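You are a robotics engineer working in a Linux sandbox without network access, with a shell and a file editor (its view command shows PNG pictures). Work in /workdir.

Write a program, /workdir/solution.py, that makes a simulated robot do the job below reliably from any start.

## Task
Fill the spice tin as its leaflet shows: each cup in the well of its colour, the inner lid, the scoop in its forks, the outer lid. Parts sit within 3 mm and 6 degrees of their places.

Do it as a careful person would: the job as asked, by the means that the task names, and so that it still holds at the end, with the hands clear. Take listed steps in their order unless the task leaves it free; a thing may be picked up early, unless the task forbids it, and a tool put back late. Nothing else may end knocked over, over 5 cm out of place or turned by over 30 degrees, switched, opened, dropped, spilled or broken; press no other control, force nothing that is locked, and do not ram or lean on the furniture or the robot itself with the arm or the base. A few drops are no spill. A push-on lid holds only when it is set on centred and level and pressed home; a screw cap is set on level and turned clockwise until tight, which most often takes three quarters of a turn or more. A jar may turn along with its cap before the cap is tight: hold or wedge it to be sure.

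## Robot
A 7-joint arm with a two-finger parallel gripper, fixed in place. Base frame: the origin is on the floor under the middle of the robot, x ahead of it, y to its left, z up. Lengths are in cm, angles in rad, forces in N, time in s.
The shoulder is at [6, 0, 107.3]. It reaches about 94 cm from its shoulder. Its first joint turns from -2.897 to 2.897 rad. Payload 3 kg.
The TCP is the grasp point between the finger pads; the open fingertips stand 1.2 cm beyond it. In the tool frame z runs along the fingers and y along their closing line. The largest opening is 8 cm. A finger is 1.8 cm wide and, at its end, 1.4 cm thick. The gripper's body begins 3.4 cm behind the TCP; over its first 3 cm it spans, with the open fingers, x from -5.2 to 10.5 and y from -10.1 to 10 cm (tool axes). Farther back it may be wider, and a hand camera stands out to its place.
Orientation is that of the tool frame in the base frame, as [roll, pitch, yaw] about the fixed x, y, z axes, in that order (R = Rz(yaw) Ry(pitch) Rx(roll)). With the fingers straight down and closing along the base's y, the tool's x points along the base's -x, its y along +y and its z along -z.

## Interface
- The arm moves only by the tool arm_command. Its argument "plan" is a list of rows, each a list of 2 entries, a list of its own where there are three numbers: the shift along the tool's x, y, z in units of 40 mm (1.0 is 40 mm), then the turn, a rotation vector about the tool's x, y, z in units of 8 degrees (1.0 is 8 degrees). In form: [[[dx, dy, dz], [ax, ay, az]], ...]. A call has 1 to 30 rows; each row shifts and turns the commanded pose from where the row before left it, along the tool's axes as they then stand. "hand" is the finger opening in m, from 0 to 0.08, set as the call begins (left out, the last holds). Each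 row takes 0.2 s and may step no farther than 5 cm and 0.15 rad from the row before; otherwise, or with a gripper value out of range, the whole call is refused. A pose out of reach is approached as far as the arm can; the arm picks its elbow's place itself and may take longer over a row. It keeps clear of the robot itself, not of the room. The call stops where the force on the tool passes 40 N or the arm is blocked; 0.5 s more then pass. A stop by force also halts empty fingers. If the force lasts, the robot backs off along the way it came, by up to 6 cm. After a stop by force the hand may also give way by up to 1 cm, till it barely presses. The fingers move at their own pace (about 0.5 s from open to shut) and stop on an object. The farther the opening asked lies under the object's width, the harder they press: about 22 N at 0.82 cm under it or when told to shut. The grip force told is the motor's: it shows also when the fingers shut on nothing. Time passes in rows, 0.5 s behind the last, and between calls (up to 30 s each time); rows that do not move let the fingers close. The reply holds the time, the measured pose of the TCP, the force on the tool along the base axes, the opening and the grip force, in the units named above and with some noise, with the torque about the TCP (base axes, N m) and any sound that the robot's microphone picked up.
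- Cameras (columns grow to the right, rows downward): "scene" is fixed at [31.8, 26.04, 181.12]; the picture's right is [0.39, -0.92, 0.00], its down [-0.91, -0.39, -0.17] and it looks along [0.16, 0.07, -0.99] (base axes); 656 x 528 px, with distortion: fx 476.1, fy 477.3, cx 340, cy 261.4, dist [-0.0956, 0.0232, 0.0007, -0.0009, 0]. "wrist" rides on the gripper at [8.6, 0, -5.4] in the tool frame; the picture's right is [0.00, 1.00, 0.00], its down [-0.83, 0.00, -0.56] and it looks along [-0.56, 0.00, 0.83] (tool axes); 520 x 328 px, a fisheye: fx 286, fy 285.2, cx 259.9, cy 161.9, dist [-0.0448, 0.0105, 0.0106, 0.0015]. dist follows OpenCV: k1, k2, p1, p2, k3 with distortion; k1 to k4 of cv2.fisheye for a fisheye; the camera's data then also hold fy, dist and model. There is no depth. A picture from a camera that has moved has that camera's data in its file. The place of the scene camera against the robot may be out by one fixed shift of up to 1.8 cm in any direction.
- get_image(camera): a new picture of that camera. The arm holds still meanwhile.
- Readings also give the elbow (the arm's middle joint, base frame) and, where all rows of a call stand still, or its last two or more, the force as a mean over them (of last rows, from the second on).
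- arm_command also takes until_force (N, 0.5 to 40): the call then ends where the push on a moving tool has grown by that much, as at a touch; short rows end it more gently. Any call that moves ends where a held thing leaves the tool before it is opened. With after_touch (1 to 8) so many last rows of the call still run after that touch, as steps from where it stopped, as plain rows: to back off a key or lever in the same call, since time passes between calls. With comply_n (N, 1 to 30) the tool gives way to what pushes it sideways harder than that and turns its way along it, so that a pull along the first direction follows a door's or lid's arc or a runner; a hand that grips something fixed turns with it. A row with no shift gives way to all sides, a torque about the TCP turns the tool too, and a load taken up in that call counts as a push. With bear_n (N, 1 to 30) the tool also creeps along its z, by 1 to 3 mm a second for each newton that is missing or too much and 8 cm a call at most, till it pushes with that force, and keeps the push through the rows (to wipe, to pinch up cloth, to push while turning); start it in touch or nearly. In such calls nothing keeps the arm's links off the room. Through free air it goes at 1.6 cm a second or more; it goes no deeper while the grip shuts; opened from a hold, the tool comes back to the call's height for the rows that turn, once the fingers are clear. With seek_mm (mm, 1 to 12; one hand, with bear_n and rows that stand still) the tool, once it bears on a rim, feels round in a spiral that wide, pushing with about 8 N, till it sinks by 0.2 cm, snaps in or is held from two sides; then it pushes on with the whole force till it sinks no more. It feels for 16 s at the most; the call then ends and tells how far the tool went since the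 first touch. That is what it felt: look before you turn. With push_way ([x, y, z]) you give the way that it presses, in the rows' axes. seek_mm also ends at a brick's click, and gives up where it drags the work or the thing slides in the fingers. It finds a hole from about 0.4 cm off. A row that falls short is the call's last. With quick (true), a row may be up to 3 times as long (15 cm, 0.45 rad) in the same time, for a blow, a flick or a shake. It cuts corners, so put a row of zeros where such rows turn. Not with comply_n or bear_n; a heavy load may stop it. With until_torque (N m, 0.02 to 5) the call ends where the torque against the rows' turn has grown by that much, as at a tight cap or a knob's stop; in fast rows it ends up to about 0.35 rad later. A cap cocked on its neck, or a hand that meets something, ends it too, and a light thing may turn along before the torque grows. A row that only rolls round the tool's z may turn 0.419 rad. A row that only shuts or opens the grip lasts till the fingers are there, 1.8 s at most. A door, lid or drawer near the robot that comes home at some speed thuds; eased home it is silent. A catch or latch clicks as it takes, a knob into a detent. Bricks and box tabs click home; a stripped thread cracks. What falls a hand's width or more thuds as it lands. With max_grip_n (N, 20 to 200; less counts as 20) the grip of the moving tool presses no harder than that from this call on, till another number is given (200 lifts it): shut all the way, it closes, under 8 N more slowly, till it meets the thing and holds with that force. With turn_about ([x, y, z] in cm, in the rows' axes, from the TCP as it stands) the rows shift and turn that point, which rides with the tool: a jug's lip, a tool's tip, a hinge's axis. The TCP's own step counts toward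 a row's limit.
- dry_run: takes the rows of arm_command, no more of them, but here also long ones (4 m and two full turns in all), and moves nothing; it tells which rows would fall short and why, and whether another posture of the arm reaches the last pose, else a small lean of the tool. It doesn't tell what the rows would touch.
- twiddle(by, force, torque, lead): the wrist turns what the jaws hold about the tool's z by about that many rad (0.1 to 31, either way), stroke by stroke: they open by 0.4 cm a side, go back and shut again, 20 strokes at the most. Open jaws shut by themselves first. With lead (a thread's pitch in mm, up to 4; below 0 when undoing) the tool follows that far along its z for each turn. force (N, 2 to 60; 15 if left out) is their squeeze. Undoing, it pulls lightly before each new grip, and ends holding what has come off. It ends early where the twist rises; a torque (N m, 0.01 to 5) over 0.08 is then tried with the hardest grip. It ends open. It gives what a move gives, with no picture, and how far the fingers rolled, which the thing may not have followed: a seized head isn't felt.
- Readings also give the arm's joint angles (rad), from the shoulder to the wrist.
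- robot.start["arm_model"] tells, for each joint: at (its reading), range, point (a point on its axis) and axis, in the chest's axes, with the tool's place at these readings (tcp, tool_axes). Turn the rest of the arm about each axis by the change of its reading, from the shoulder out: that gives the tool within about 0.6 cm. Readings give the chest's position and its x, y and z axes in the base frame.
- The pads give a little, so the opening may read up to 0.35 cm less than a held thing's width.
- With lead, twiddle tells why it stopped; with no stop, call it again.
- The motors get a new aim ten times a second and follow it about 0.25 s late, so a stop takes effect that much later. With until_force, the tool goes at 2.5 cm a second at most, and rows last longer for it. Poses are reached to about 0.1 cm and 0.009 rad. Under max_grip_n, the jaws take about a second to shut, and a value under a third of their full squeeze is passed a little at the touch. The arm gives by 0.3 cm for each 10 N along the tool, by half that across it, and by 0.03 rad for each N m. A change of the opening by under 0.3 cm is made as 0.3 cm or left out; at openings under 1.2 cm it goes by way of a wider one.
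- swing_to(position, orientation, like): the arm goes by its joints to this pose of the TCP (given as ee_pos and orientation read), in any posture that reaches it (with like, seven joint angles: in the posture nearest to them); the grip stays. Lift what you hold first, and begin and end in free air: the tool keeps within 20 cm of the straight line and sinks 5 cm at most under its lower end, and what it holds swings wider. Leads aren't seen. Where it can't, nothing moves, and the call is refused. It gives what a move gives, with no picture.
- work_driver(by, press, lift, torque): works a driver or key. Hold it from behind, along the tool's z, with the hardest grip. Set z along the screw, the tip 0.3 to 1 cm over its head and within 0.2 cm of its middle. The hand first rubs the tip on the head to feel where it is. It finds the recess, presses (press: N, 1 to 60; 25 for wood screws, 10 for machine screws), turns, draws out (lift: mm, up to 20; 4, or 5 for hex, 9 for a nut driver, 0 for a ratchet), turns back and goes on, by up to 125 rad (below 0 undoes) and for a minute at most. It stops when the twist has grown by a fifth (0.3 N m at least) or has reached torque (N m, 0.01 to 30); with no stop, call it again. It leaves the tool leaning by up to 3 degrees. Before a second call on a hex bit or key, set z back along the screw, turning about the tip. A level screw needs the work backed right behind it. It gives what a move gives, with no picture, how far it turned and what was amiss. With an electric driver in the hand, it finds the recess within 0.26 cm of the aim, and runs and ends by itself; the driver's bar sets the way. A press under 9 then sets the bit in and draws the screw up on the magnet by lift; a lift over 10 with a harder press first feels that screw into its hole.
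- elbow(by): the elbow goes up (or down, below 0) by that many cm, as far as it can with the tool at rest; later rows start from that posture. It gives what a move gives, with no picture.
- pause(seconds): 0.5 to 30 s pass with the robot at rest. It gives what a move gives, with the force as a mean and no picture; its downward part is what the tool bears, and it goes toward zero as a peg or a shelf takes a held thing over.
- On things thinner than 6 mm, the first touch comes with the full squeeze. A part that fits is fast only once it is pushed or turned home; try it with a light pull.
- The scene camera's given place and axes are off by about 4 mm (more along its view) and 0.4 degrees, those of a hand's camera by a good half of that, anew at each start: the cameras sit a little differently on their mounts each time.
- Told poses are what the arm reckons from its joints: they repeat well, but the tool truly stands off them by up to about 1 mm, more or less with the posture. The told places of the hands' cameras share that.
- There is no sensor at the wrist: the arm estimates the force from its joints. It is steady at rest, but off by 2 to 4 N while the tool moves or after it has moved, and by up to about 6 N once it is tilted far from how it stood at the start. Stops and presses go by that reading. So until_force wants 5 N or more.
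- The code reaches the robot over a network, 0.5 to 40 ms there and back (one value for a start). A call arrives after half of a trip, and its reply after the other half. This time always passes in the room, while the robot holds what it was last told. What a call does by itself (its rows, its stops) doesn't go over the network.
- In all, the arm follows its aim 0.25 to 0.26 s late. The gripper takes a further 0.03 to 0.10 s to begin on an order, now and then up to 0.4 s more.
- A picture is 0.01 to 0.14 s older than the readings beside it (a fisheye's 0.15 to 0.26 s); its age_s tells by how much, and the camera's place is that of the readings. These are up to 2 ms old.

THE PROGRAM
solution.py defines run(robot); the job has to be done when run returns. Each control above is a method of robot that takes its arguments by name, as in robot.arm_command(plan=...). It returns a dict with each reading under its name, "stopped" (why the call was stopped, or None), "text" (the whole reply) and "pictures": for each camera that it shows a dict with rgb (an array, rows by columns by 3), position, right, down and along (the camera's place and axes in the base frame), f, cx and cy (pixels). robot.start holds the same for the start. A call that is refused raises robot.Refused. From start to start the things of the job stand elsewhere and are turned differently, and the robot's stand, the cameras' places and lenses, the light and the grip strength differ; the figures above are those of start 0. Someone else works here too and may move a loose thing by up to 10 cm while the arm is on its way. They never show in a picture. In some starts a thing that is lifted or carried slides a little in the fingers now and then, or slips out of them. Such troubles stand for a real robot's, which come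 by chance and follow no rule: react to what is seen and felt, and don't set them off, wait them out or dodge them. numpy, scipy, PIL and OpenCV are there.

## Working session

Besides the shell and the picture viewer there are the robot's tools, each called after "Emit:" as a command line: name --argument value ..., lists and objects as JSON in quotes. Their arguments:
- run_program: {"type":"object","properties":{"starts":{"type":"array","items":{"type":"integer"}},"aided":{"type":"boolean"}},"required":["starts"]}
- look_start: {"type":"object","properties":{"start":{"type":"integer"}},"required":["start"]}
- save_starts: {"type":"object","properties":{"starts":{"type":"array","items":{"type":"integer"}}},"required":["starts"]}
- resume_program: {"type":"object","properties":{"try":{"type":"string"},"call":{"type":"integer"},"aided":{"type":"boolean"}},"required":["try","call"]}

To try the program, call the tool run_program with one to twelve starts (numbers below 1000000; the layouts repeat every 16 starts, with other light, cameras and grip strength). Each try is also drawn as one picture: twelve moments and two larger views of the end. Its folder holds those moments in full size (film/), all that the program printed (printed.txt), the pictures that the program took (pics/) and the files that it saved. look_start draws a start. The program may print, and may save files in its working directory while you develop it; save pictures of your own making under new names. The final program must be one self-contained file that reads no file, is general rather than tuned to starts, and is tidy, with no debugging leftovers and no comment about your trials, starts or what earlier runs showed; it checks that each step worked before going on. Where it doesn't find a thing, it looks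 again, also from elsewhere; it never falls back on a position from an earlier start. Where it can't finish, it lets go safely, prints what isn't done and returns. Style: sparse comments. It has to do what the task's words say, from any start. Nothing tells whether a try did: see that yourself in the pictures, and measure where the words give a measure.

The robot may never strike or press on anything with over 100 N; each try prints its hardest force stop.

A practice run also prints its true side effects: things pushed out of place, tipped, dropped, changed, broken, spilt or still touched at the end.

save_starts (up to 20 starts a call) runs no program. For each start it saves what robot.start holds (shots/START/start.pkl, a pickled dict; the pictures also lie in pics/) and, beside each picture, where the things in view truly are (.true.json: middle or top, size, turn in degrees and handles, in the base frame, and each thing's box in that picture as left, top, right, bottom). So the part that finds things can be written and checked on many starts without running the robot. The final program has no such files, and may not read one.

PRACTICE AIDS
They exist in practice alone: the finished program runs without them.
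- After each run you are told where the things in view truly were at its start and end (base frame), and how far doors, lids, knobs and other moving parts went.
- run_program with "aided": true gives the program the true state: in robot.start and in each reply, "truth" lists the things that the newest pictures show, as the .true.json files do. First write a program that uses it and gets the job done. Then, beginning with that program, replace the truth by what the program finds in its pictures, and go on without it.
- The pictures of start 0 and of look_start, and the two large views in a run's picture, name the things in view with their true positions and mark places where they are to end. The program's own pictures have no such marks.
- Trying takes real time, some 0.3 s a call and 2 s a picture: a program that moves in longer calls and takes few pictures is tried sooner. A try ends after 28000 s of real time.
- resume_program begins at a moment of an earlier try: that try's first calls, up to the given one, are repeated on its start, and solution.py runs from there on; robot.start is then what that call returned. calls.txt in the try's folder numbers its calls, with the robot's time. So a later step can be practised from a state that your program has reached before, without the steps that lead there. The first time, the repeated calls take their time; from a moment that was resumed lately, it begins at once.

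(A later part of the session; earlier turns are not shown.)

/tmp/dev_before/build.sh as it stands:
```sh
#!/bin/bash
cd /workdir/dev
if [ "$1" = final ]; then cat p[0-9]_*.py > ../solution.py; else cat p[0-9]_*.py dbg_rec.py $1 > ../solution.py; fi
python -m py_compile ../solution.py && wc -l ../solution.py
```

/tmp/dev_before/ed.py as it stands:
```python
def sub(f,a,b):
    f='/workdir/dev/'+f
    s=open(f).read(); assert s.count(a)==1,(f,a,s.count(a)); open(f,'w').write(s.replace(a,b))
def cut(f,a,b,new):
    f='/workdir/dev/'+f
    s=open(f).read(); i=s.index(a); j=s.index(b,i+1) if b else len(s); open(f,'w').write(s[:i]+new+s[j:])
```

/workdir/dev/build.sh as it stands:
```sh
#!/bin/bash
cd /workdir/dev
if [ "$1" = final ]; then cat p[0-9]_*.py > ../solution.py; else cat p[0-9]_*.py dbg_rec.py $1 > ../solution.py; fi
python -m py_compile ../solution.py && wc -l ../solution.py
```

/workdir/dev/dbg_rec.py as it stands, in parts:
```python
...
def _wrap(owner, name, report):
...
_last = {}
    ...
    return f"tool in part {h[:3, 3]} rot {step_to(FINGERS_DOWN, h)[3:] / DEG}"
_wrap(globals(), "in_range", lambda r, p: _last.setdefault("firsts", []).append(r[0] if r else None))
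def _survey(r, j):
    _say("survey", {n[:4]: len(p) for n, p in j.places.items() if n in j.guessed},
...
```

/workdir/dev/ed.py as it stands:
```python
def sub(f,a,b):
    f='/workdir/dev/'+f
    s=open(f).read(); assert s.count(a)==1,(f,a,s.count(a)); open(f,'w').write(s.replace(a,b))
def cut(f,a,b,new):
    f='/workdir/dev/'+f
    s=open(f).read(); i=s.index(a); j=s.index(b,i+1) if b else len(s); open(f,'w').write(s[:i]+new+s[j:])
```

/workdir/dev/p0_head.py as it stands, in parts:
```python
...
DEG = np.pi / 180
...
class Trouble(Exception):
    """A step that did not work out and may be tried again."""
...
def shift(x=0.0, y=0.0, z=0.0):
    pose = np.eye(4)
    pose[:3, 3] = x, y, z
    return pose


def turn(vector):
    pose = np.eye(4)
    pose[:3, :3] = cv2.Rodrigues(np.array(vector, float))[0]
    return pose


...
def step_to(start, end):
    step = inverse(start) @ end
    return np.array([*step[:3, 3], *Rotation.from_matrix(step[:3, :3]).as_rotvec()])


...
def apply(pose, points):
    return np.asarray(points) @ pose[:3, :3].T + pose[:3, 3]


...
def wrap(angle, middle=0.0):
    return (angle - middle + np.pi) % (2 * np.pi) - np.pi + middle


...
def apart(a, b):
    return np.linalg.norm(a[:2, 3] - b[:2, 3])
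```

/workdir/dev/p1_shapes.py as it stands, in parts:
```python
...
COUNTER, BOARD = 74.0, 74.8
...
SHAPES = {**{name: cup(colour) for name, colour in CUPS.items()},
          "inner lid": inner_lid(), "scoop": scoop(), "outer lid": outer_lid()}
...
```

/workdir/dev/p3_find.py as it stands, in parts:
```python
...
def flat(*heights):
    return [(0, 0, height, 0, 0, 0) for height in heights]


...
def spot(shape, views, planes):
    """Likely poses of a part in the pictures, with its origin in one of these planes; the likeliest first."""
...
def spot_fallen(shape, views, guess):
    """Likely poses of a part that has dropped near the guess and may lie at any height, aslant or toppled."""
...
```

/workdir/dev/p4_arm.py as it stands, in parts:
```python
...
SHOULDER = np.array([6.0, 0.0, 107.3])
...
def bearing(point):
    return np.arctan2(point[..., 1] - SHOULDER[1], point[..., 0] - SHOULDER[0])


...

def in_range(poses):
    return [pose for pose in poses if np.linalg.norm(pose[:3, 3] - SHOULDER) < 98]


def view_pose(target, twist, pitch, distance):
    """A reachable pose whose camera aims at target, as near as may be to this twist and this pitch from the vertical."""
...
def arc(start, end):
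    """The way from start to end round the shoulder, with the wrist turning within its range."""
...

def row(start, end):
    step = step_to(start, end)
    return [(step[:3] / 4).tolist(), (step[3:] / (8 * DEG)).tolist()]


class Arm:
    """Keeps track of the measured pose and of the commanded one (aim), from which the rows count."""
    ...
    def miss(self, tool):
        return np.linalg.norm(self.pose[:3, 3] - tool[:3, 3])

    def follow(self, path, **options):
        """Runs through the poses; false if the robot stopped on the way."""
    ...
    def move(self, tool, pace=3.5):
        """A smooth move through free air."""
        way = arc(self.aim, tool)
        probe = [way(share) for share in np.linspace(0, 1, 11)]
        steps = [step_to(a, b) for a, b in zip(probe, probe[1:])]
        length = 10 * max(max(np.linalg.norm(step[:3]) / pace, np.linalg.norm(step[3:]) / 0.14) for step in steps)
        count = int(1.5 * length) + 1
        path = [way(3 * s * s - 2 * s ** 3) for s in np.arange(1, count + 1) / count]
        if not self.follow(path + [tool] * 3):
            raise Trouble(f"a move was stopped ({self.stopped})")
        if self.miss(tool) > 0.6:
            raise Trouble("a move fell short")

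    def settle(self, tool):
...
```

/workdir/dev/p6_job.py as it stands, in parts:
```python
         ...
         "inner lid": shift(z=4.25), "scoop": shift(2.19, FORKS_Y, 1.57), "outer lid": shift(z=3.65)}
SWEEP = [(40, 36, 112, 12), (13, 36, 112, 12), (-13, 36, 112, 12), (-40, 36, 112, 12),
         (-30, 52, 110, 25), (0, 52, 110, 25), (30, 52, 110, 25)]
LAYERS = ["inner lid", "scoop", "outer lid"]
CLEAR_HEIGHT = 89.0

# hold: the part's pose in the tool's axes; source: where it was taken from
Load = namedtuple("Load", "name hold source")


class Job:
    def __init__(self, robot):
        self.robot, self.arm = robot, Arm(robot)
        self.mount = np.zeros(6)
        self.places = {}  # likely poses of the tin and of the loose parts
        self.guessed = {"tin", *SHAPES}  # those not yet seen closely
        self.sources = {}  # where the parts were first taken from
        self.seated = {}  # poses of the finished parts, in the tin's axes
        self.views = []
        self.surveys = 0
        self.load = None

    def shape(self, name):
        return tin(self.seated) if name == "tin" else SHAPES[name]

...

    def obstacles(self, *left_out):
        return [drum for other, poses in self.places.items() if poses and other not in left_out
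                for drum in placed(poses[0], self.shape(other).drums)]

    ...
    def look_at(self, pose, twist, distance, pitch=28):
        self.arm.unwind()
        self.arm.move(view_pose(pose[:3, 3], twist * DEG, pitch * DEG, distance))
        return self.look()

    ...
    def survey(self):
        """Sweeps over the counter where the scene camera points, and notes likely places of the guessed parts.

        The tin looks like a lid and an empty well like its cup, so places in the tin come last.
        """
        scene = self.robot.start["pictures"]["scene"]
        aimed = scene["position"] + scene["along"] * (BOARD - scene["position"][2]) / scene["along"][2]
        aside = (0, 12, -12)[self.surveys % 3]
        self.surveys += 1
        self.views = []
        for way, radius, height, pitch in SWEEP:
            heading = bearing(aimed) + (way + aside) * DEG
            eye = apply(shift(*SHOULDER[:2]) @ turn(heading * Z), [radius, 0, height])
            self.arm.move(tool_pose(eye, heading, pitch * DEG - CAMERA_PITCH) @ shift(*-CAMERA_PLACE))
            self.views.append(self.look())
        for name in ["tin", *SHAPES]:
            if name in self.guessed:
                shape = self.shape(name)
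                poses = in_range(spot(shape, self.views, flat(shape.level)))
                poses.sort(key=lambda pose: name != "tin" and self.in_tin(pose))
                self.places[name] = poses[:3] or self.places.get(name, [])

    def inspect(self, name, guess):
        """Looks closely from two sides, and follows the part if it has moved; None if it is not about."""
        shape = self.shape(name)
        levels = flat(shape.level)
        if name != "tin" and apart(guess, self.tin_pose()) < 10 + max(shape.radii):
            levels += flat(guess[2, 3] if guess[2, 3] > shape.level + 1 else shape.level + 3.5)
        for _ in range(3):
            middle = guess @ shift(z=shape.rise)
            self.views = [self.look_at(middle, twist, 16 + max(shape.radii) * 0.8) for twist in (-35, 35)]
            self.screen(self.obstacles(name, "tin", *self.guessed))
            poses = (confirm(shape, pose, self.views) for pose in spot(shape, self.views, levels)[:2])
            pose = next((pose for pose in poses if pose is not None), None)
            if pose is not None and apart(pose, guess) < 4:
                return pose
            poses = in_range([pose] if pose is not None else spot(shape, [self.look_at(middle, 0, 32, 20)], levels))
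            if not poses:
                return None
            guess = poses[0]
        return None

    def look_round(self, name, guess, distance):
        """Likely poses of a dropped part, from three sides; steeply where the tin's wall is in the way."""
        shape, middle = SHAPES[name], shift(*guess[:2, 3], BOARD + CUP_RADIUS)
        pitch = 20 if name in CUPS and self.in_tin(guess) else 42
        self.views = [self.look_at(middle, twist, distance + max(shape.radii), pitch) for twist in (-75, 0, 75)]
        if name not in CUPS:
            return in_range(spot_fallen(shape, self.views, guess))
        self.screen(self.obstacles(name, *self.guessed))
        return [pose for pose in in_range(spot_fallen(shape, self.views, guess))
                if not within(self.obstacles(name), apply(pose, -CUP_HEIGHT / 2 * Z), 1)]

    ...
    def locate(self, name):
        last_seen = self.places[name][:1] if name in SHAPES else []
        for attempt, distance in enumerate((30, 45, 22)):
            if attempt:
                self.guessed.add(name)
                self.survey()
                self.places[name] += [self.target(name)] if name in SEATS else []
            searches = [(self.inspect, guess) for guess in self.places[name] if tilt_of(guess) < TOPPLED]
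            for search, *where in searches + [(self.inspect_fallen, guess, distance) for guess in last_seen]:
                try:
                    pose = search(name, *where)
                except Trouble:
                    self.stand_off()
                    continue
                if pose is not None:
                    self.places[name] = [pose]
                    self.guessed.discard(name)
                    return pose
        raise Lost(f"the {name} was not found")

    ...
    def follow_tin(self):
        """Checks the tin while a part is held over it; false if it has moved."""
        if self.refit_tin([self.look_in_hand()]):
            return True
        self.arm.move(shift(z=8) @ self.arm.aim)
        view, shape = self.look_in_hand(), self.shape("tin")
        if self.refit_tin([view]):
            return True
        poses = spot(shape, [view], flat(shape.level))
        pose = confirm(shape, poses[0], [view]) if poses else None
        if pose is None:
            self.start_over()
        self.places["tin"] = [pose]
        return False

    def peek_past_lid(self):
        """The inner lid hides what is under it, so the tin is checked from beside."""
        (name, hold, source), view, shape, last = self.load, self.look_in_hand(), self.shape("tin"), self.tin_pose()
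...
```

```bash
cd /workdir/dev; python - <<'E'
from ed import *
f='p6_job.py'
sub(f,'''SWEEP = [(40, 36, 112, 12), (13, 36, 112, 12), (-13, 36, 112, 12), (-40, 36, 112, 12),
         (-30, 52, 110, 25), (0, 52, 110, 25), (30, 52, 110, 25)]
LAYERS = ["inner lid", "scoop", "outer lid"]
CLEAR_HEIGHT = 89.0
''','''LAYERS = ["inner lid", "scoop", "outer lid"]
CLEAR_HEIGHT, SWEEP_HEIGHT = 89.0, 112.0

# The camera's stops over the counter: bearing in degrees, distance from the shoulder, pitch in degrees.
SWEEP = [(way, 36, 12) for way in (42, 14, -14, -42)] + [(way, 52, 37) for way in (-42, -14, 14, 42)]
''')
sub(f,'''        self.robot, self.arm = robot, Arm(robot)
        self.mount = np.zeros(6)
''','''        self.robot, self.arm = robot, Arm(robot)
        eye, along = (robot.start["pictures"]["scene"][key] for key in ("position", "along"))
        self.workplace = eye + along * (BOARD - eye[2]) / along[2]  # where the scene camera points
        self.mount = np.zeros(6)
''')
sub(f,'''    def obstacles(self, *left_out):
''','''    def in_range(self, poses):
        """Those within reach and near the workplace; the hand keeps out of the rest of the room."""
        return [pose for pose in poses if apart(pose, shift(*SHOULDER)) < 94 and apart(pose, shift(*self.workplace)) < 62
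                and abs(wrap(bearing(pose[:3, 3]) - bearing(self.workplace))) < 65 * DEG]

    def obstacles(self, *left_out):
''')
sub(f,'''        """Sweeps over the counter where the scene camera points, and notes likely places of the guessed parts.
''','''        """Sweeps over the workplace and notes likely places of the guessed parts.
''')
sub(f,'''        scene = self.robot.start["pictures"]["scene"]
        aimed = scene["position"] + scene["along"] * (BOARD - scene["position"][2]) / scene["along"][2]
''','')
sub(f,'''        for way, radius, height, pitch in SWEEP:
            heading = bearing(aimed) + (way + aside) * DEG
            eye = apply(shift(*SHOULDER[:2]) @ turn(heading * Z), [radius, 0, height])
''','''        for way, radius, pitch in SWEEP:
            heading = bearing(self.workplace) + (way + aside) * DEG
            eye = apply(shift(*SHOULDER[:2]) @ turn(heading * Z), [radius, 0, SWEEP_HEIGHT])
''')
sub(f,'''poses = in_range(spot(shape, self.views, flat(shape.level)))''','''poses = self.in_range(spot(shape, self.views, flat(shape.level)))''')
sub(f,'''            poses = in_range([pose] if pose is not None else spot(shape, [self.look_at(middle, 0, 32, 20)], levels))
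            if not poses:
                return None
            guess = poses[0]
''','''            if pose is None:
                poses = spot(shape, [self.look_at(middle, 0, 32, 20)], levels)
                pose = next((pose for pose in poses if apart(pose, guess) < 16), None)
            if pose is None or not self.in_range([pose]):
                return None
            guess = pose
''')
sub(f,'''            return in_range(spot_fallen(shape, self.views, guess))''','''            return self.in_range(spot_fallen(shape, self.views, guess))''')
sub(f,'''        return [pose for pose in in_range(spot_fallen(shape, self.views, guess))''','''        return [pose for pose in self.in_range(spot_fallen(shape, self.views, guess))''')
sub(f,'''        last_seen = self.places[name][:1] if name in SHAPES else []
''','''        last_seen = self.places[name][:1] if name in SHAPES and name not in self.guessed else []
''')
f='p4_arm.py'
sub(f,'''def in_range(poses):
    return [pose for pose in poses if np.linalg.norm(pose[:3, 3] - SHOULDER) < 98]


''','')
sub(f,'''        """A smooth move through free air."""
        way = arc(self.aim, tool)
        probe = [way(share) for share in np.linspace(0, 1, 11)]
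        steps = [step_to(a, b) for a, b in zip(probe, probe[1:])]
        length = 10 * max(max(np.linalg.norm(step[:3]) / pace, np.linalg.norm(step[3:]) / 0.14) for step in steps)
        count = int(1.5 * length) + 1
        path = [way(3 * s * s - 2 * s ** 3) for s in np.arange(1, count + 1) / count]
        if not self.follow(path + [tool] * 3):
            raise Trouble(f"a move was stopped ({self.stopped})")
        if self.miss(tool) > 0.6:
            raise Trouble("a move fell short")
''','''        """A smooth move through free air."""
        for _ in range(2):
            if not self.follow(eased(arc(self.aim, tool), pace) + [tool] * 3):
                raise Trouble(f"a move was stopped ({self.stopped})")
            if self.miss(tool) < 0.6:
                return
        raise Trouble("a move fell short")
''')
sub(f,'''def row(start, end):
''','''def eased(way, pace):
    """Poses along the way that start and end gently and lie no farther apart than the pace."""
    probe = [way(share) for share in np.linspace(0, 1, 11)]
    steps = [step_to(a, b) for a, b in zip(probe, probe[1:])]
    length = 10 * max(max(np.linalg.norm(step[:3]) / pace, np.linalg.norm(step[3:]) / 0.14) for step in steps)
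    count = int(1.5 * length) + 1
    return [way(3 * s * s - 2 * s ** 3) for s in np.arange(1, count + 1) / count]


def row(start, end):
''')
sub('dbg_rec.py','''_wrap(globals(), "in_range", lambda r, p: _last.setdefault("firsts", []).append(r[0] if r else None))
''','')
E
sed -n '/def locate/,/raise Lost/p' p6_job.py
```

```text
    def locate(self, name):
        last_seen = self.places[name][:1] if name in SHAPES and name not in self.guessed else []
        for attempt, distance in enumerate((30, 45, 22)):
            if attempt:
                self.guessed.add(name)
                self.survey()
                self.places[name] += [self.target(name)] if name in SEATS else []
            searches = [(self.inspect, guess) for guess in self.places[name] if tilt_of(guess) < TOPPLED]
            for search, *where in searches + [(self.inspect_fallen, guess, distance) for guess in last_seen]:
                try:
                    pose = search(name, *where)
                except Trouble:
                    self.stand_off()
                    continue
                if pose is not None:
                    self.places[name] = [pose]
                    self.guessed.discard(name)
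                    return pose
        raise Lost(f"the {name} was not found")
```

```bash
cd /workdir/dev; python - <<'E'
from ed import *
sub('p6_job.py','''if name in SHAPES and name not in self.guessed else []''','''if name in SHAPES else []''')
E
./build.sh; rm -f ../runs/04[02]_*/log.pkl ../runs/02*/log.pkl ../runs/03*/log.pkl
```

```text
1408 ../solution.py
```

Emit:
run_program --starts '[70,71,72,73,74,75,76,77,78,83]' --aided true

```text
start 70: the program ran to its end; ended at 715 s after 367 calls; force stops 0; side effects: none; picture: runs/043_start70/film.png
truly, at the start (base frame, cm): round spice tin middle [49.6, 39.2, 76.4], turned 63.0 degrees; turmeric cup middle [60.2, 23.9, 76.6], turned -48.0 degrees; chilli cup middle [29.2, 56.4, 76.6], turned -43.0 degrees; cardamom cup middle [71.9, 14.5, 76.6], turned 71.0 degrees; salt cup middle [26.3, 63.1, 76.6], turned 156.0 degrees; cumin cup middle [65.3, 18.1, 76.6], turned -48.0 degrees; mustard seed cup middle [14.8, 60.2, 75.8], turned 176.0 degrees; rose petal cup middle [70.8, 22.9, 76.6], turned -48.0 degrees; inner lid middle [42.8, 71.1, 76.0], turned -43.0 degrees; wooden spice scoop middle [35.2, 62.5, 75.9], turned -43.0 degrees; outer lid middle [88.6, 32.4, 77.6], turned 133.0 degrees; tiffin lid middle [16.4, 72.7, 75.4], turned 135.0 degrees; red tiffin tin middle [5.4, 76.4, 76.3], turned -45.0 degrees
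truly, at the end (base frame, cm): round spice tin middle [49.6, 39.3, 76.4], turned 63.0 degrees; inner lid middle [49.7, 39.3, 79.4], turned 63.0 degrees; wooden spice scoop middle [53.9, 37.2, 79.8], turned 63.0 degrees; outer lid middle [49.7, 39.3, 80.5], turned -16.0 degrees; spice board middle [74.7, 26.4, 74.4], turned -48.0 degrees; spice board middle [37.7, 65.6, 74.7], turned -43.0 degrees
Another try at the chilli cup: a move was stopped (stopped in row 8: the held thing left the tool; the commanded pose is now the measured one).
Another try at the outer lid: a move was stopped (stopped in row 8: the held thing left the tool; the commanded pose is now the measured one).
cpu 80.2 pics 104 calls 368

start 71: the program ran to its end; ended at 660 s after 336 calls; force stops 0; side effects: none; picture: runs/043_start71/film.png
truly, at the start (base frame, cm): round spice tin middle [49.9, 47.0, 76.4], turned -45.0 degrees; turmeric cup middle [51.0, 18.2, 76.6], turned -148.0 degrees; chilli cup middle [12.0, 57.5, 76.3], turned 179.0 degrees; cardamom cup middle [63.6, 41.2, 76.2], turned 63.0 degrees; salt cup middle [25.6, 42.3, 76.3], turned -70.0 degrees; cumin cup middle [59.3, 25.0, 76.6], turned 20.0 degrees; mustard seed cup middle [26.6, 52.9, 76.6], turned 35.0 degrees; rose petal cup middle [54.4, 31.7, 76.3], turned 177.0 degrees; inner lid middle [36.6, 70.3, 76.0], turned 50.0 degrees; wooden spice scoop middle [27.3, 61.5, 75.9], turned -49.0 degrees; outer lid middle [76.4, 29.6, 77.7], turned -34.0 degrees; spice board middle [67.5, 25.1, 74.4], turned -45.0 degrees
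truly, at the end (base frame, cm): round spice tin middle [49.9, 47.0, 76.4], turned -45.0 degrees; inner lid middle [49.9, 47.1, 79.4], turned -45.0 degrees; wooden spice scoop middle [46.5, 43.8, 79.8], turned -45.0 degrees; outer lid middle [50.0, 47.1, 80.5], turned -19.0 degrees; spice tin leaflet middle [72.5, 67.1, 87.3], turned -44.0 degrees; spice board middle [67.5, 25.1, 74.4], turned -45.0 degrees; spice board middle [30.2, 64.3, 74.7], turned -49.0 degrees
Another try at the cardamom cup: the cardamom cup has moved.
cpu 84.0 pics 97 calls 337

start 72: the program ran to its end; ended at 731 s after 381 calls; force stops 0; side effects: none; picture: runs/043_start72/film.png
truly, at the start (base frame, cm): round spice tin middle [47.5, 29.8, 76.4], turned 103.0 degrees; turmeric cup middle [53.7, 9.5, 76.6], turned 78.0 degrees; chilli cup middle [18.1, 53.9, 76.6], turned -40.0 degrees; cardamom cup middle [68.4, -5.1, 76.6], turned -139.0 degrees; salt cup middle [11.6, 48.7, 76.4], turned -72.0 degrees; cumin cup middle [62.2, 5.7, 76.6], turned -45.0 degrees; mustard seed cup middle [27.0, 38.5, 76.6], turned -134.0 degrees; rose petal cup middle [67.4, 10.8, 76.6], turned -45.0 degrees; inner lid middle [37.1, 61.3, 76.0], turned -59.0 degrees; wooden spice scoop middle [28.9, 50.2, 75.9], turned -47.0 degrees; outer lid middle [80.4, 18.5, 77.7], turned -50.0 degrees; spice board middle [31.7, 53.1, 74.7], turned -47.0 degrees; tiffin lid middle [12.9, 62.1, 75.4], turned 135.0 degrees; red tiffin tin middle [1.9, 65.8, 76.3], turned -45.0 degrees; blue napkin middle [22.1, 77.9, 76.6], its own corners [[20.9, 79.1, 74.0], [29.6, 82.8, 74.5], [21.4, 85.0, 74.1], [14.3, 77.3, 74.7]], 14% lying open
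truly, at the end (base frame, cm): inner lid middle [47.5, 29.8, 79.4], turned 104.0 degrees; wooden spice scoop middle [52.0, 30.9, 79.8], turned 104.0 degrees; outer lid middle [47.5, 29.8, 80.5], turned -36.0 degrees; spice board middle [71.1, 14.5, 74.4], turned -45.0 degrees; spice board middle [31.7, 53.1, 74.7], turned -47.0 degrees; spice tin leaflet middle [71.6, 60.8, 87.3], turned -50.0 degrees
Another try at the chilli cup: the chilli cup has moved.
Another try at the cardamom cup: a move was stopped (stopped in row 8: the held thing left the tool; the commanded pose is now the measured one).
Another try at the rose petal cup: a move was stopped (stopped in row 6: the held thing left the tool; the commanded pose is now the measured one).
cpu 83.8 pics 107 calls 382

start 73: the program ran to its end; ended at 2856 s after 1299 calls; force stops 0; side effects: none; picture: runs/043_start73/film.png
truly, at the start (base frame, cm): round spice tin middle [52.0, 31.4, 76.4], turned -136.0 degrees; turmeric cup middle [65.8, 20.9, 76.6], turned 163.0 degrees; chilli cup middle [24.1, 44.7, 76.3], turned 21.0 degrees; cardamom cup middle [77.1, 5.4, 76.6], turned 148.0 degrees; salt cup middle [24.7, 57.0, 76.6], turned 35.0 degrees; cumin cup middle [72.9, 35.8, 76.3], turned -47.0 degrees; mustard seed cup middle [30.2, 37.2, 76.2], turned 3.0 degrees; rose petal cup middle [68.2, 12.2, 76.6], turned -126.0 degrees; inner lid middle [42.7, 62.4, 76.0], turned -48.0 degrees; wooden spice scoop middle [34.3, 54.5, 75.9], turned -48.0 degrees; outer lid middle [88.0, 23.4, 77.6], turned 123.0 degrees; spice board middle [37.1, 57.4, 74.7], turned -48.0 degrees
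truly, at the end (base frame, cm): round spice tin middle [52.0, 31.4, 76.4], turned -135.0 degrees; inner lid middle [52.0, 31.4, 79.4], turned -135.0 degrees; wooden spice scoop middle [48.8, 34.9, 79.8], turned -135.0 degrees; outer lid middle [52.0, 31.4, 80.5], turned 137.0 degrees; spice board middle [74.6, 18.0, 74.4], turned -45.0 degrees; spice board middle [37.1, 57.4, 74.7], turned -48.0 degrees
Another try at the turmeric cup: a move was stopped (stopped in row 6: the held thing left the tool; the commanded pose is now the measured one).
Another try at the turmeric cup: a move was stopped (stopped in row 10: the held thing left the tool; the commanded pose is now the measured one).
Another try at the salt cup: the way down to the tin was cut short.
Another try at the salt cup: the way down to the tin was cut short.
Another try at the salt cup: the way down to the tin was cut short.
Another try at the salt cup: the way down to the tin was cut short.
Another try at the salt cup: the way down to the tin was cut short.
Another try at the salt cup: the way down to the tin was cut short.
Another try at the salt cup: the way down to the tin was cut short.
Another try at the salt cup: the way down to the tin was cut short.
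Another try at the salt cup: the way down to the tin was cut short.
Another try at the salt cup: the way down to the tin was cut short.
Another try at the cumin cup: the way down to the tin was cut short.
Another try at the cumin cup: the way down to the tin was cut short.
Another try at the cumin cup: the way down to the tin was cut short.
Another try at the cumin cup: the way down to the tin was cut short.
Another try at the cumin cup: the way down to the tin was cut short.
Another try at the cumin cup: the way down to the tin was cut short.
Another try at the cumin cup: the way down to the tin was cut short.
Another try at the cumin cup: a move was stopped (stopped in row 6: the held thing left the tool; the commanded pose is now the measured one).
Another try at the cumin cup: the way down to the tin was cut short.
Another try at the cumin cup: the way down to the tin was cut short.
Another try at the rose petal cup: a move was stopped (stopped in row 6: the held thing left the tool; the commanded pose is now the measured one).
Another try at the inner lid: a move was stopped (stopped in row 5: the held thing left the tool; the commanded pose is now the measured one).
cpu 530.1 pics 391 calls 1300

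start 74: the program ran to its end; ended at 691 s after 346 calls; force stops 0; side effects: none; picture: runs/043_start74/film.png
truly, at the start (base frame, cm): round spice tin middle [48.4, 45.5, 76.4], turned -41.0 degrees; turmeric cup middle [59.7, 37.0, 76.3], turned -127.0 degrees; chilli cup middle [14.6, 52.3, 76.3], turned -74.0 degrees; cardamom cup middle [70.2, 23.5, 76.6], turned -32.0 degrees; salt cup middle [22.0, 49.0, 76.6], turned 55.0 degrees; cumin cup middle [47.5, 19.0, 76.3], turned -96.0 degrees; mustard seed cup middle [32.4, 49.1, 76.2], turned -159.0 degrees; rose petal cup middle [54.7, 31.7, 76.3], turned 31.0 degrees; inner lid middle [33.2, 70.0, 76.0], turned -45.0 degrees; wooden spice scoop middle [25.3, 61.7, 75.9], turned -45.0 degrees; outer lid middle [81.4, 31.6, 77.6], turned 46.0 degrees; tiffin lid middle [9.3, 72.7, 75.4], turned 135.0 degrees; spice board middle [27.9, 64.7, 74.7], turned -45.0 degrees; red tiffin tin middle [-1.6, 76.4, 76.3], turned -45.0 degrees
truly, at the end (base frame, cm): round spice tin middle [48.5, 45.5, 76.4], turned -41.0 degrees; inner lid middle [48.6, 45.6, 79.4], turned -40.0 degrees; wooden spice scoop middle [45.6, 42.1, 79.8], turned -40.0 degrees; outer lid middle [48.6, 45.6, 80.5], turned 79.0 degrees; spice board middle [67.5, 25.1, 74.4], turned -45.0 degrees; spice tin leaflet middle [68.1, 71.6, 87.3], turned -53.0 degrees; spice board middle [27.9, 64.7, 74.7], turned -45.0 degrees
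Another try at the turmeric cup: a move was stopped (stopped in row 12: the held thing left the tool; the commanded pose is now the measured one).
cpu 82.3 pics 102 calls 347

start 75: the program ran to its end; ended at 656 s after 340 calls; force stops 0; side effects: none; picture: runs/043_start75/film.png
truly, at the start (base frame, cm): round spice tin middle [42.4, 35.7, 76.4], turned -57.0 degrees; turmeric cup middle [38.3, 13.9, 76.2], turned -131.0 degrees; chilli cup middle [14.4, 48.5, 76.6], turned 123.0 degrees; cardamom cup middle [59.8, 2.8, 76.6], turned 12.0 degrees; salt cup middle [7.7, 53.8, 76.6], turned 107.0 degrees; cumin cup middle [47.7, 15.1, 76.6], turned 28.0 degrees; mustard seed cup middle [18.2, 36.9, 76.5], turned 15.0 degrees; rose petal cup middle [56.8, 14.4, 76.6], turned -45.0 degrees; inner lid middle [26.4, 66.7, 76.0], turned -53.0 degrees; wooden spice scoop middle [21.8, 53.3, 75.9], turned -48.0 degrees; outer lid middle [65.7, 23.3, 77.7], turned -45.0 degrees; spice board middle [24.5, 56.2, 74.7], turned -48.0 degrees
truly, at the end (base frame, cm): round spice tin middle [42.5, 35.8, 76.4], turned -57.0 degrees; inner lid middle [42.5, 35.8, 79.4], turned -57.0 degrees; wooden spice scoop middle [38.5, 33.4, 79.8], turned -57.0 degrees; outer lid middle [42.5, 35.7, 80.5], turned -12.0 degrees; spice board middle [60.5, 18.0, 74.4], turned -45.0 degrees; spice board middle [24.5, 56.2, 74.7], turned -47.0 degrees; spice tin leaflet middle [66.2, 62.2, 87.3], turned -46.0 degrees
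cpu 77.0 pics 96 calls 341

start 76: the program ran to its end; ended at 673 s after 341 calls; force stops 0; side effects: none; picture: runs/043_start76/film.png
truly, at the start (base frame, cm): round spice tin middle [67.9, 42.4, 76.4], turned -163.0 degrees; turmeric cup middle [66.4, 17.0, 76.6], turned -48.0 degrees; chilli cup middle [32.0, 59.4, 76.6], turned 30.0 degrees; cardamom cup middle [78.8, -1.6, 76.6], turned -82.0 degrees; salt cup middle [38.0, 35.4, 76.2], turned -136.0 degrees; cumin cup middle [71.9, 12.6, 76.6], turned -4.0 degrees; mustard seed cup middle [33.7, 48.6, 76.6], turned -10.0 degrees; rose petal cup middle [82.7, 9.6, 76.6], turned -67.0 degrees; inner lid middle [48.9, 67.0, 76.0], turned -45.0 degrees; wooden spice scoop middle [39.4, 54.6, 75.9], turned -45.0 degrees; outer lid middle [88.0, 23.3, 77.7], turned -45.0 degrees; spice board middle [82.8, 18.1, 74.4], turned -45.0 degrees
truly, at the end (base frame, cm): round spice tin middle [68.0, 42.6, 76.4], turned -163.0 degrees; inner lid middle [68.0, 42.7, 79.4], turned -164.0 degrees; wooden spice scoop middle [66.7, 47.2, 79.8], turned -164.0 degrees; outer lid middle [68.0, 42.6, 80.5], turned -29.0 degrees; spice tin leaflet middle [88.1, 60.4, 87.3], turned -45.0 degrees; spice board middle [82.8, 18.1, 74.4], turned -45.0 degrees; spice board middle [42.1, 57.6, 74.7], turned -45.0 degrees
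Another try at the cumin cup: the cumin cup has moved.
cpu 76.3 pics 99 calls 342

start 77: the program ran to its end; ended at 650 s after 329 calls; force stops 0; side effects: none; picture: runs/043_start77/film.png
truly, at the start (base frame, cm): round spice tin middle [52.1, 31.3, 76.4], turned 130.0 degrees; turmeric cup middle [73.1, 12.3, 76.6], turned -178.0 degrees; chilli cup middle [31.9, 46.7, 76.6], turned -109.0 degrees; cardamom cup middle [74.7, 1.5, 76.6], turned -41.0 degrees; salt cup middle [17.5, 48.8, 76.2], turned -21.0 degrees; cumin cup middle [68.8, 6.6, 76.6], turned -41.0 degrees; mustard seed cup middle [56.6, 53.2, 76.4], turned -41.0 degrees; rose petal cup middle [84.0, 12.6, 76.6], turned 54.0 degrees; inner lid middle [44.9, 63.6, 76.0], turned 50.0 degrees; wooden spice scoop middle [35.9, 51.1, 75.9], turned -45.0 degrees; outer lid middle [78.6, 27.8, 77.7], turned 136.0 degrees; red tiffin tin middle [9.0, 65.8, 76.3], turned -45.0 degrees; tiffin lid middle [19.9, 62.1, 75.4], turned 135.0 degrees; spice board middle [38.5, 54.1, 74.7], turned -45.0 degrees; blue napkin middle [29.2, 77.9, 76.6], its own corners [[27.9, 79.1, 74.0], [36.7, 82.8, 74.5], [28.5, 85.0, 74.1], [21.3, 77.3, 74.7]], 14% lying open
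truly, at the end (base frame, cm): round spice tin middle [52.1, 31.3, 76.4], turned 130.0 degrees; inner lid middle [52.2, 31.4, 79.4], turned 129.0 degrees; wooden spice scoop middle [55.9, 34.2, 79.8], turned 129.0 degrees; outer lid middle [52.2, 31.4, 80.5], turned 159.0 degrees; spice board middle [38.5, 54.1, 74.7], turned -45.0 degrees; spice board middle [77.0, 16.1, 74.4], turned -41.0 degrees
cpu 76.6 pics 94 calls 330

start 78: the program ran to its end; ended at 924 s after 422 calls; force stops 0; side effects: none; picture: runs/043_start78/film.png
truly, at the start (base frame, cm): round spice tin middle [52.1, 41.8, 76.4], turned -137.0 degrees; turmeric cup middle [52.3, 19.1, 76.6], turned 14.0 degrees; chilli cup middle [22.9, 49.9, 76.6], turned -44.0 degrees; cardamom cup middle [63.9, 4.1, 76.3], turned -168.0 degrees; salt cup middle [16.5, 58.3, 76.6], turned 146.0 degrees; cumin cup middle [62.1, 23.8, 76.6], turned -118.0 degrees; mustard seed cup middle [25.5, 41.5, 76.6], turned 103.0 degrees; rose petal cup middle [58.7, 11.8, 76.6], turned -40.0 degrees; inner lid middle [36.8, 64.3, 76.0], turned -44.0 degrees; wooden spice scoop middle [29.0, 55.9, 75.9], turned -44.0 degrees; outer lid middle [76.5, 28.0, 77.7], turned -47.0 degrees; spice board middle [31.6, 58.9, 74.7], turned -44.0 degrees
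truly, at the end (base frame, cm): round spice tin middle [52.1, 41.8, 76.4], turned -137.0 degrees; inner lid middle [52.1, 41.8, 79.4], turned -137.0 degrees; wooden spice scoop middle [49.0, 45.3, 79.8], turned -137.0 degrees; outer lid middle [52.2, 41.9, 80.5], turned -20.0 degrees; spice board middle [71.1, 22.9, 74.4], turned -47.0 degrees; spice tin leaflet middle [69.5, 67.3, 87.3], turned -45.0 degrees; spice board middle [31.6, 58.9, 74.7], turned -44.0 degrees
Another try at the rose petal cup: a move was stopped (stopped in row 12: the held thing left the tool; the commanded pose is now the measured one).
cpu 187.8 pics 125 calls 423

start 83: the program ran to its end; ended at 695 s after 364 calls; force stops 0; side effects: none; picture: runs/043_start83/film.png
truly, at the start (base frame, cm): round spice tin middle [43.6, 48.7, 76.4], turned -134.0 degrees; turmeric cup middle [54.3, 31.4, 76.6], turned -127.0 degrees; chilli cup middle [15.0, 55.8, 76.6], turned -66.0 degrees; cardamom cup middle [55.9, 39.9, 76.3], turned 12.0 degrees; salt cup middle [19.3, 48.1, 76.6], turned -147.0 degrees; cumin cup middle [56.9, 12.0, 76.6], turned -83.0 degrees; mustard seed cup middle [27.3, 54.6, 76.6], turned -168.0 degrees; rose petal cup middle [47.8, 27.6, 76.6], turned 172.0 degrees; inner lid middle [30.3, 80.3, 76.0], turned 137.0 degrees; wooden spice scoop middle [22.0, 63.2, 75.9], turned -43.0 degrees; outer lid middle [72.9, 34.2, 77.7], turned -127.0 degrees; spice board middle [64.0, 28.6, 74.4], turned -45.0 degrees
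truly, at the end (base frame, cm): round spice tin middle [43.6, 48.7, 76.4], turned -133.0 degrees; inner lid middle [43.6, 48.8, 79.4], turned -133.0 degrees; wooden spice scoop middle [40.2, 52.1, 79.8], turned -133.0 degrees; outer lid middle [43.7, 48.7, 80.5], turned -111.0 degrees; spice board middle [64.0, 28.6, 74.4], turned -45.0 degrees; spice board middle [24.6, 66.3, 74.7], turned -43.0 degrees; spice tin leaflet middle [66.5, 73.8, 87.3], turned -43.0 degrees
Another try at the cumin cup: a move was stopped (stopped in row 12: the held thing left the tool; the commanded pose is now the measured one).
Another try at the inner lid: a move was stopped (stopped in row 6: the held thing left the tool; the commanded pose is now the measured one).
cpu 86.0 pics 103 calls 365
```

```bash
cd /workdir/dev; python check.py 043; cd ../runs; grep -h survey 043_*/debug.txt | cut -c1-200 | head -14; grep -n -B4 -A4 "salt" 043_start73/debug.txt | sed -n 8,40p | cut -c1-250
```

```text
043_start70      cups worst xy 0.12 z 0.0 tilt 0 | inner [ 0.05 -0.09  0.  ] t0 y0.0 | woode [ 0.08 -0.08  0.  ] t0 y0.0 | outer [ 0.05 -0.09  0.  ] t0 maxF 5
043_start71      cups worst xy 0.15 z 0.0 tilt 0 | inner [-0.07  0.07  0.  ] t0 y0.0 | woode [-0.14  0.03  0.  ] t0 y0.0 | outer [0.   0.14 0.  ] t0 maxF 3
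043_start72      cups worst xy 0.17 z 0.0 tilt 0 | inner [ 0. -0.  0.] t0 y1.0 | woode [0.06 0.07 0.  ] t0 y1.0 | outer [ 0. -0.  0.] t0 maxF 4
043_start73      cups worst xy 0.15 z 0.0 tilt 0 | inner [-0.  0.  0.] t0 y0.0 | woode [-0.21 -0.04  0.  ] t0 y0.0 | outer [-0.  0.  0.] t0 maxF 5
043_start74      cups worst xy 0.13 z 0.0 tilt 0 | inner [0.01 0.14 0.  ] t0 y1.0 | woode [0.04 0.23 0.  ] t0 y1.0 | outer [0.01 0.14 0.  ] t0 maxF 5
043_start75      cups worst xy 0.07 z 0.0 tilt 0 | inner [0. 0. 0.] t0 y0.0 | woode [-0.17  0.04  0.  ] t0 y0.0 | outer [ 0.08 -0.05  0.  ] t0 maxF 5
043_start76      cups worst xy 0.07 z 0.0 tilt 0 | inner [-0.03 -0.1   0.  ] t0 y-1.0 | woode [-0.1  -0.08  0.  ] t0 y-1.0 | outer [-0.  0.  0.] t0 maxF 5
043_start77      cups worst xy 0.17 z 0.0 tilt 0 | inner [ 0.01 -0.14  0.  ] t0 y-1.0 | woode [-0.22 -0.08  0.  ] t0 y-1.0 | outer [ 0.01 -0.14  0.  ] t0 maxF 5
043_start78      cups worst xy 0.13 z 0.0 tilt 0 | inner [-0.  0.  0.] t0 y0.0 | woode [-0.12  0.03  0.  ] t0 y0.0 | outer [-0.14 -0.    0.  ] t0 maxF 4
043_start83      cups worst xy 0.14 z 0.0 tilt 0 | inner [-0.07 -0.07  0.  ] t0 y0.0 | woode [-0.17 -0.11  0.  ] t0 y0.0 | outer [-0.07  0.07  0.  ] t0 maxF 7
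[17 p8] survey {'tin': 1, 'turm': 2, 'chil': 1, 'card': 1, 'salt': 2, 'cumi': 2, 'must': 2, 'rose': 1, 'inne': 1, 'scoo': 3, 'oute': 1} wrong: []
[17 p8] survey {'tin': 1, 'turm': 1, 'chil': 1, 'card': 2, 'salt': 3, 'cumi': 1, 'must': 2, 'rose': 1, 'inne': 1, 'scoo': 3, 'oute': 1} wrong: []
[17 p8] survey {'tin': 1, 'turm': 2, 'chil': 1, 'card': 1, 'salt': 2, 'cumi': 1, 'must': 2, 'rose': 2, 'inne': 1, 'scoo': 3, 'oute': 1} wrong: []
[17 p8] survey {'tin': 1, 'turm': 2, 'chil': 1, 'card': 2, 'salt': 2, 'cumi': 1, 'must': 3, 'rose': 1, 'inne': 1, 'scoo': 1, 'oute': 1} wrong: []
[121 p48] survey {'turm': 1, 'chil': 1, 'card': 2, 'salt': 2, 'cumi': 1, 'must': 3, 'rose': 1, 'inne': 1, 'scoo': 3, 'oute': 1} wrong: []
[224 p97] survey {'turm': 1, 'chil': 1, 'card': 2, 'salt': 3, 'must': 3, 'rose': 1, 'inne': 1, 'scoo': 3, 'oute': 1} wrong: []
[284 p126] survey {'turm': 1, 'chil': 1, 'card': 2, 'salt': 2, 'must': 3, 'rose': 1, 'inne': 1, 'scoo': 3, 'oute': 1} wrong: ['turmeric cup']
[17 p8] survey {'tin': 1, 'turm': 1, 'chil': 1, 'card': 1, 'salt': 1, 'cumi': 1, 'must': 3, 'rose': 1, 'inne': 1, 'scoo': 1, 'oute': 1} wrong: []
[17 p8] survey {'tin': 1, 'turm': 1, 'chil': 1, 'card': 3, 'salt': 2, 'cumi': 1, 'must': 1, 'rose': 1, 'inne': 1, 'scoo': 3, 'oute': 1} wrong: []
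[17 p8] survey {'tin': 1, 'turm': 1, 'chil': 1, 'card': 1, 'salt': 2, 'cumi': 1, 'must': 1, 'rose': 1, 'inne': 1, 'scoo': 3, 'oute': 1} wrong: []
[17 p8] survey {'tin': 1, 'turm': 2, 'chil': 1, 'card': 2, 'salt': 3, 'cumi': 2, 'must': 3, 'rose': 1, 'inne': 1, 'scoo': 3, 'oute': 1} wrong: []
[17 p8] survey {'tin': 1, 'turm': 1, 'chil': 1, 'card': 2, 'salt': 3, 'cumi': 1, 'must': 1, 'rose': 1, 'inne': 2, 'scoo': 3, 'oute': 1} wrong: []
[17 p8] survey {'tin': 1, 'turm': 2, 'chil': 1, 'card': 2, 'salt': 2, 'cumi': 2, 'must': 1, 'rose': 1, 'inne': 1, 'scoo': 3, 'oute': 1} wrong: []
10-[57 p19] SOUND ['stopped in row 10: the held thing left the tool; the commanded pose is now the measured one']
11-[78 p28] inspect turmeric cup NONE score 0.59/0.37
12-[104 p40] fallen turmeric cup NONE score 0.46/0.45
13:[121 p48] survey {'turm': 1, 'chil': 1, 'card': 2, 'salt': 2, 'cumi': 1, 'must': 3, 'rose': 1, 'inne': 1, 'scoo': 3, 'oute': 1} wrong: []
14-[140 p57] inspect turmeric cup NONE score 0.46/0.45
15-[158 p66] inspect turmeric cup NONE score 0.46/0.45
16-[177 p75] fallen turmeric cup true [56.6, 31.9, 77.2] err [-0.04 -0.01  0.03] tilt 179.5/180 score 0.62/0.53
17-[177 p75]   no grasp
18-[181 p77] inspect cumin cup true [72.9, 35.8, 76.3] err [-0.07 -0.07  0.02] tilt 16.6/16 score 0.63/0.52
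19-[181 p77] neighbours True
20-[208 p89] fallen turmeric cup NONE score 0.59/0.43
21:[224 p97] survey {'turm': 1, 'chil': 1, 'card': 2, 'salt': 3, 'must': 3, 'rose': 1, 'inne': 1, 'scoo': 3, 'oute': 1} wrong: []
22-[242 p106] inspect turmeric cup NONE score 0.59/0.43
23-[268 p118] fallen turmeric cup NONE score 0.58/0.53
24:[284 p126] survey {'turm': 1, 'chil': 1, 'card': 2, 'salt': 2, 'must': 3, 'rose': 1, 'inne': 1, 'scoo': 3, 'oute': 1} wrong: ['turmeric cup']
25-[302 p135] inspect turmeric cup NONE score 0.58/0.53
26-[320 p144] inspect turmeric cup NONE score 0.58/0.53
27-[347 p156] fallen turmeric cup NONE score 0.58/0.53
28-[351 p158] inspect chilli cup true [24.1, 44.7, 76.3] err [-0.01 -0.03  0.05] tilt 18.4/18 score 0.77/0.62
--
34-[367 p162]   lower height 0.02 twist 11 stretch 44.6 off [0.02 0.01] F [0.2, 3.2, 2.3]
35-[375 p164] inspect chilli cup true [47.9, 27.3, 76.2] err [-0.15 -0.03  0.  ] tilt 1.0/0 score 0.64/0.57
36-[375 p164]   tin true [52.0, 31.4, 76.4] err [-0.09 -0.09  0.05] tilt 0.0/0 dyaw 0.4 score 0.57
37-[375 p164]   in place True [0. 0. 0.] [ -0.85   1.   135.55]
38:[379 p166] inspect salt cup true [24.7, 57.0, 76.6] err [-0.07 -0.15  0.1 ] tilt 0.8/0 score 0.64/0.53
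39:[379 p166]   grasp salt cup [ 0.   0.  -0.4] lean 0 twist 5 stretch 51.8
40-[388 p168]   hand tool in part [-0.03  0.01 -0.38] rot [-0.13 -0.23 -0.  ] score 0.67 gap 4.54 true [24.7, 57.0, 76.6] err [-0.02 -0.17  0.02] tilt 0.1/0
41-[391 p169]   hand tool in part [-0.01 -0.01 -0.42] rot [-0.13 -0.35 -0.  ] score 0.66 gap 4.54 true [57.6, 29.8, 82.2] err [-0.17 -0.05  0.04] tilt 0.3/0
42-[391 p169]   tin true [52.0, 31.4, 76.4] err [-0.06 -0.06  0.03] tilt 0.1/0 dyaw 0.4 score 0.64
43-[396 p170]   hand tool in part [ 0.01 -0.01 -0.38] rot [-0.12 -0.4  -0.  ] score 0.67 gap 4.53 true [24.8, 57.1, 82.0] err [-0.08 -0.15  0.02] tilt 0.2/0
44-[400 p170]   lower height -0.04 twist 5 stretch 51.7 off [-0.05  0.03] F [0.6, 2.2, 3.1]
45:[408 p172] inspect salt cup true [24.6, 57.0, 76.6] err [-0.01 -0.12  0.09] tilt 1.1/0 score 0.63/0.52
46:[408 p172]   grasp salt cup [ 0.   0.  -0.4] lean 0 twist 9 stretch 51.8
```

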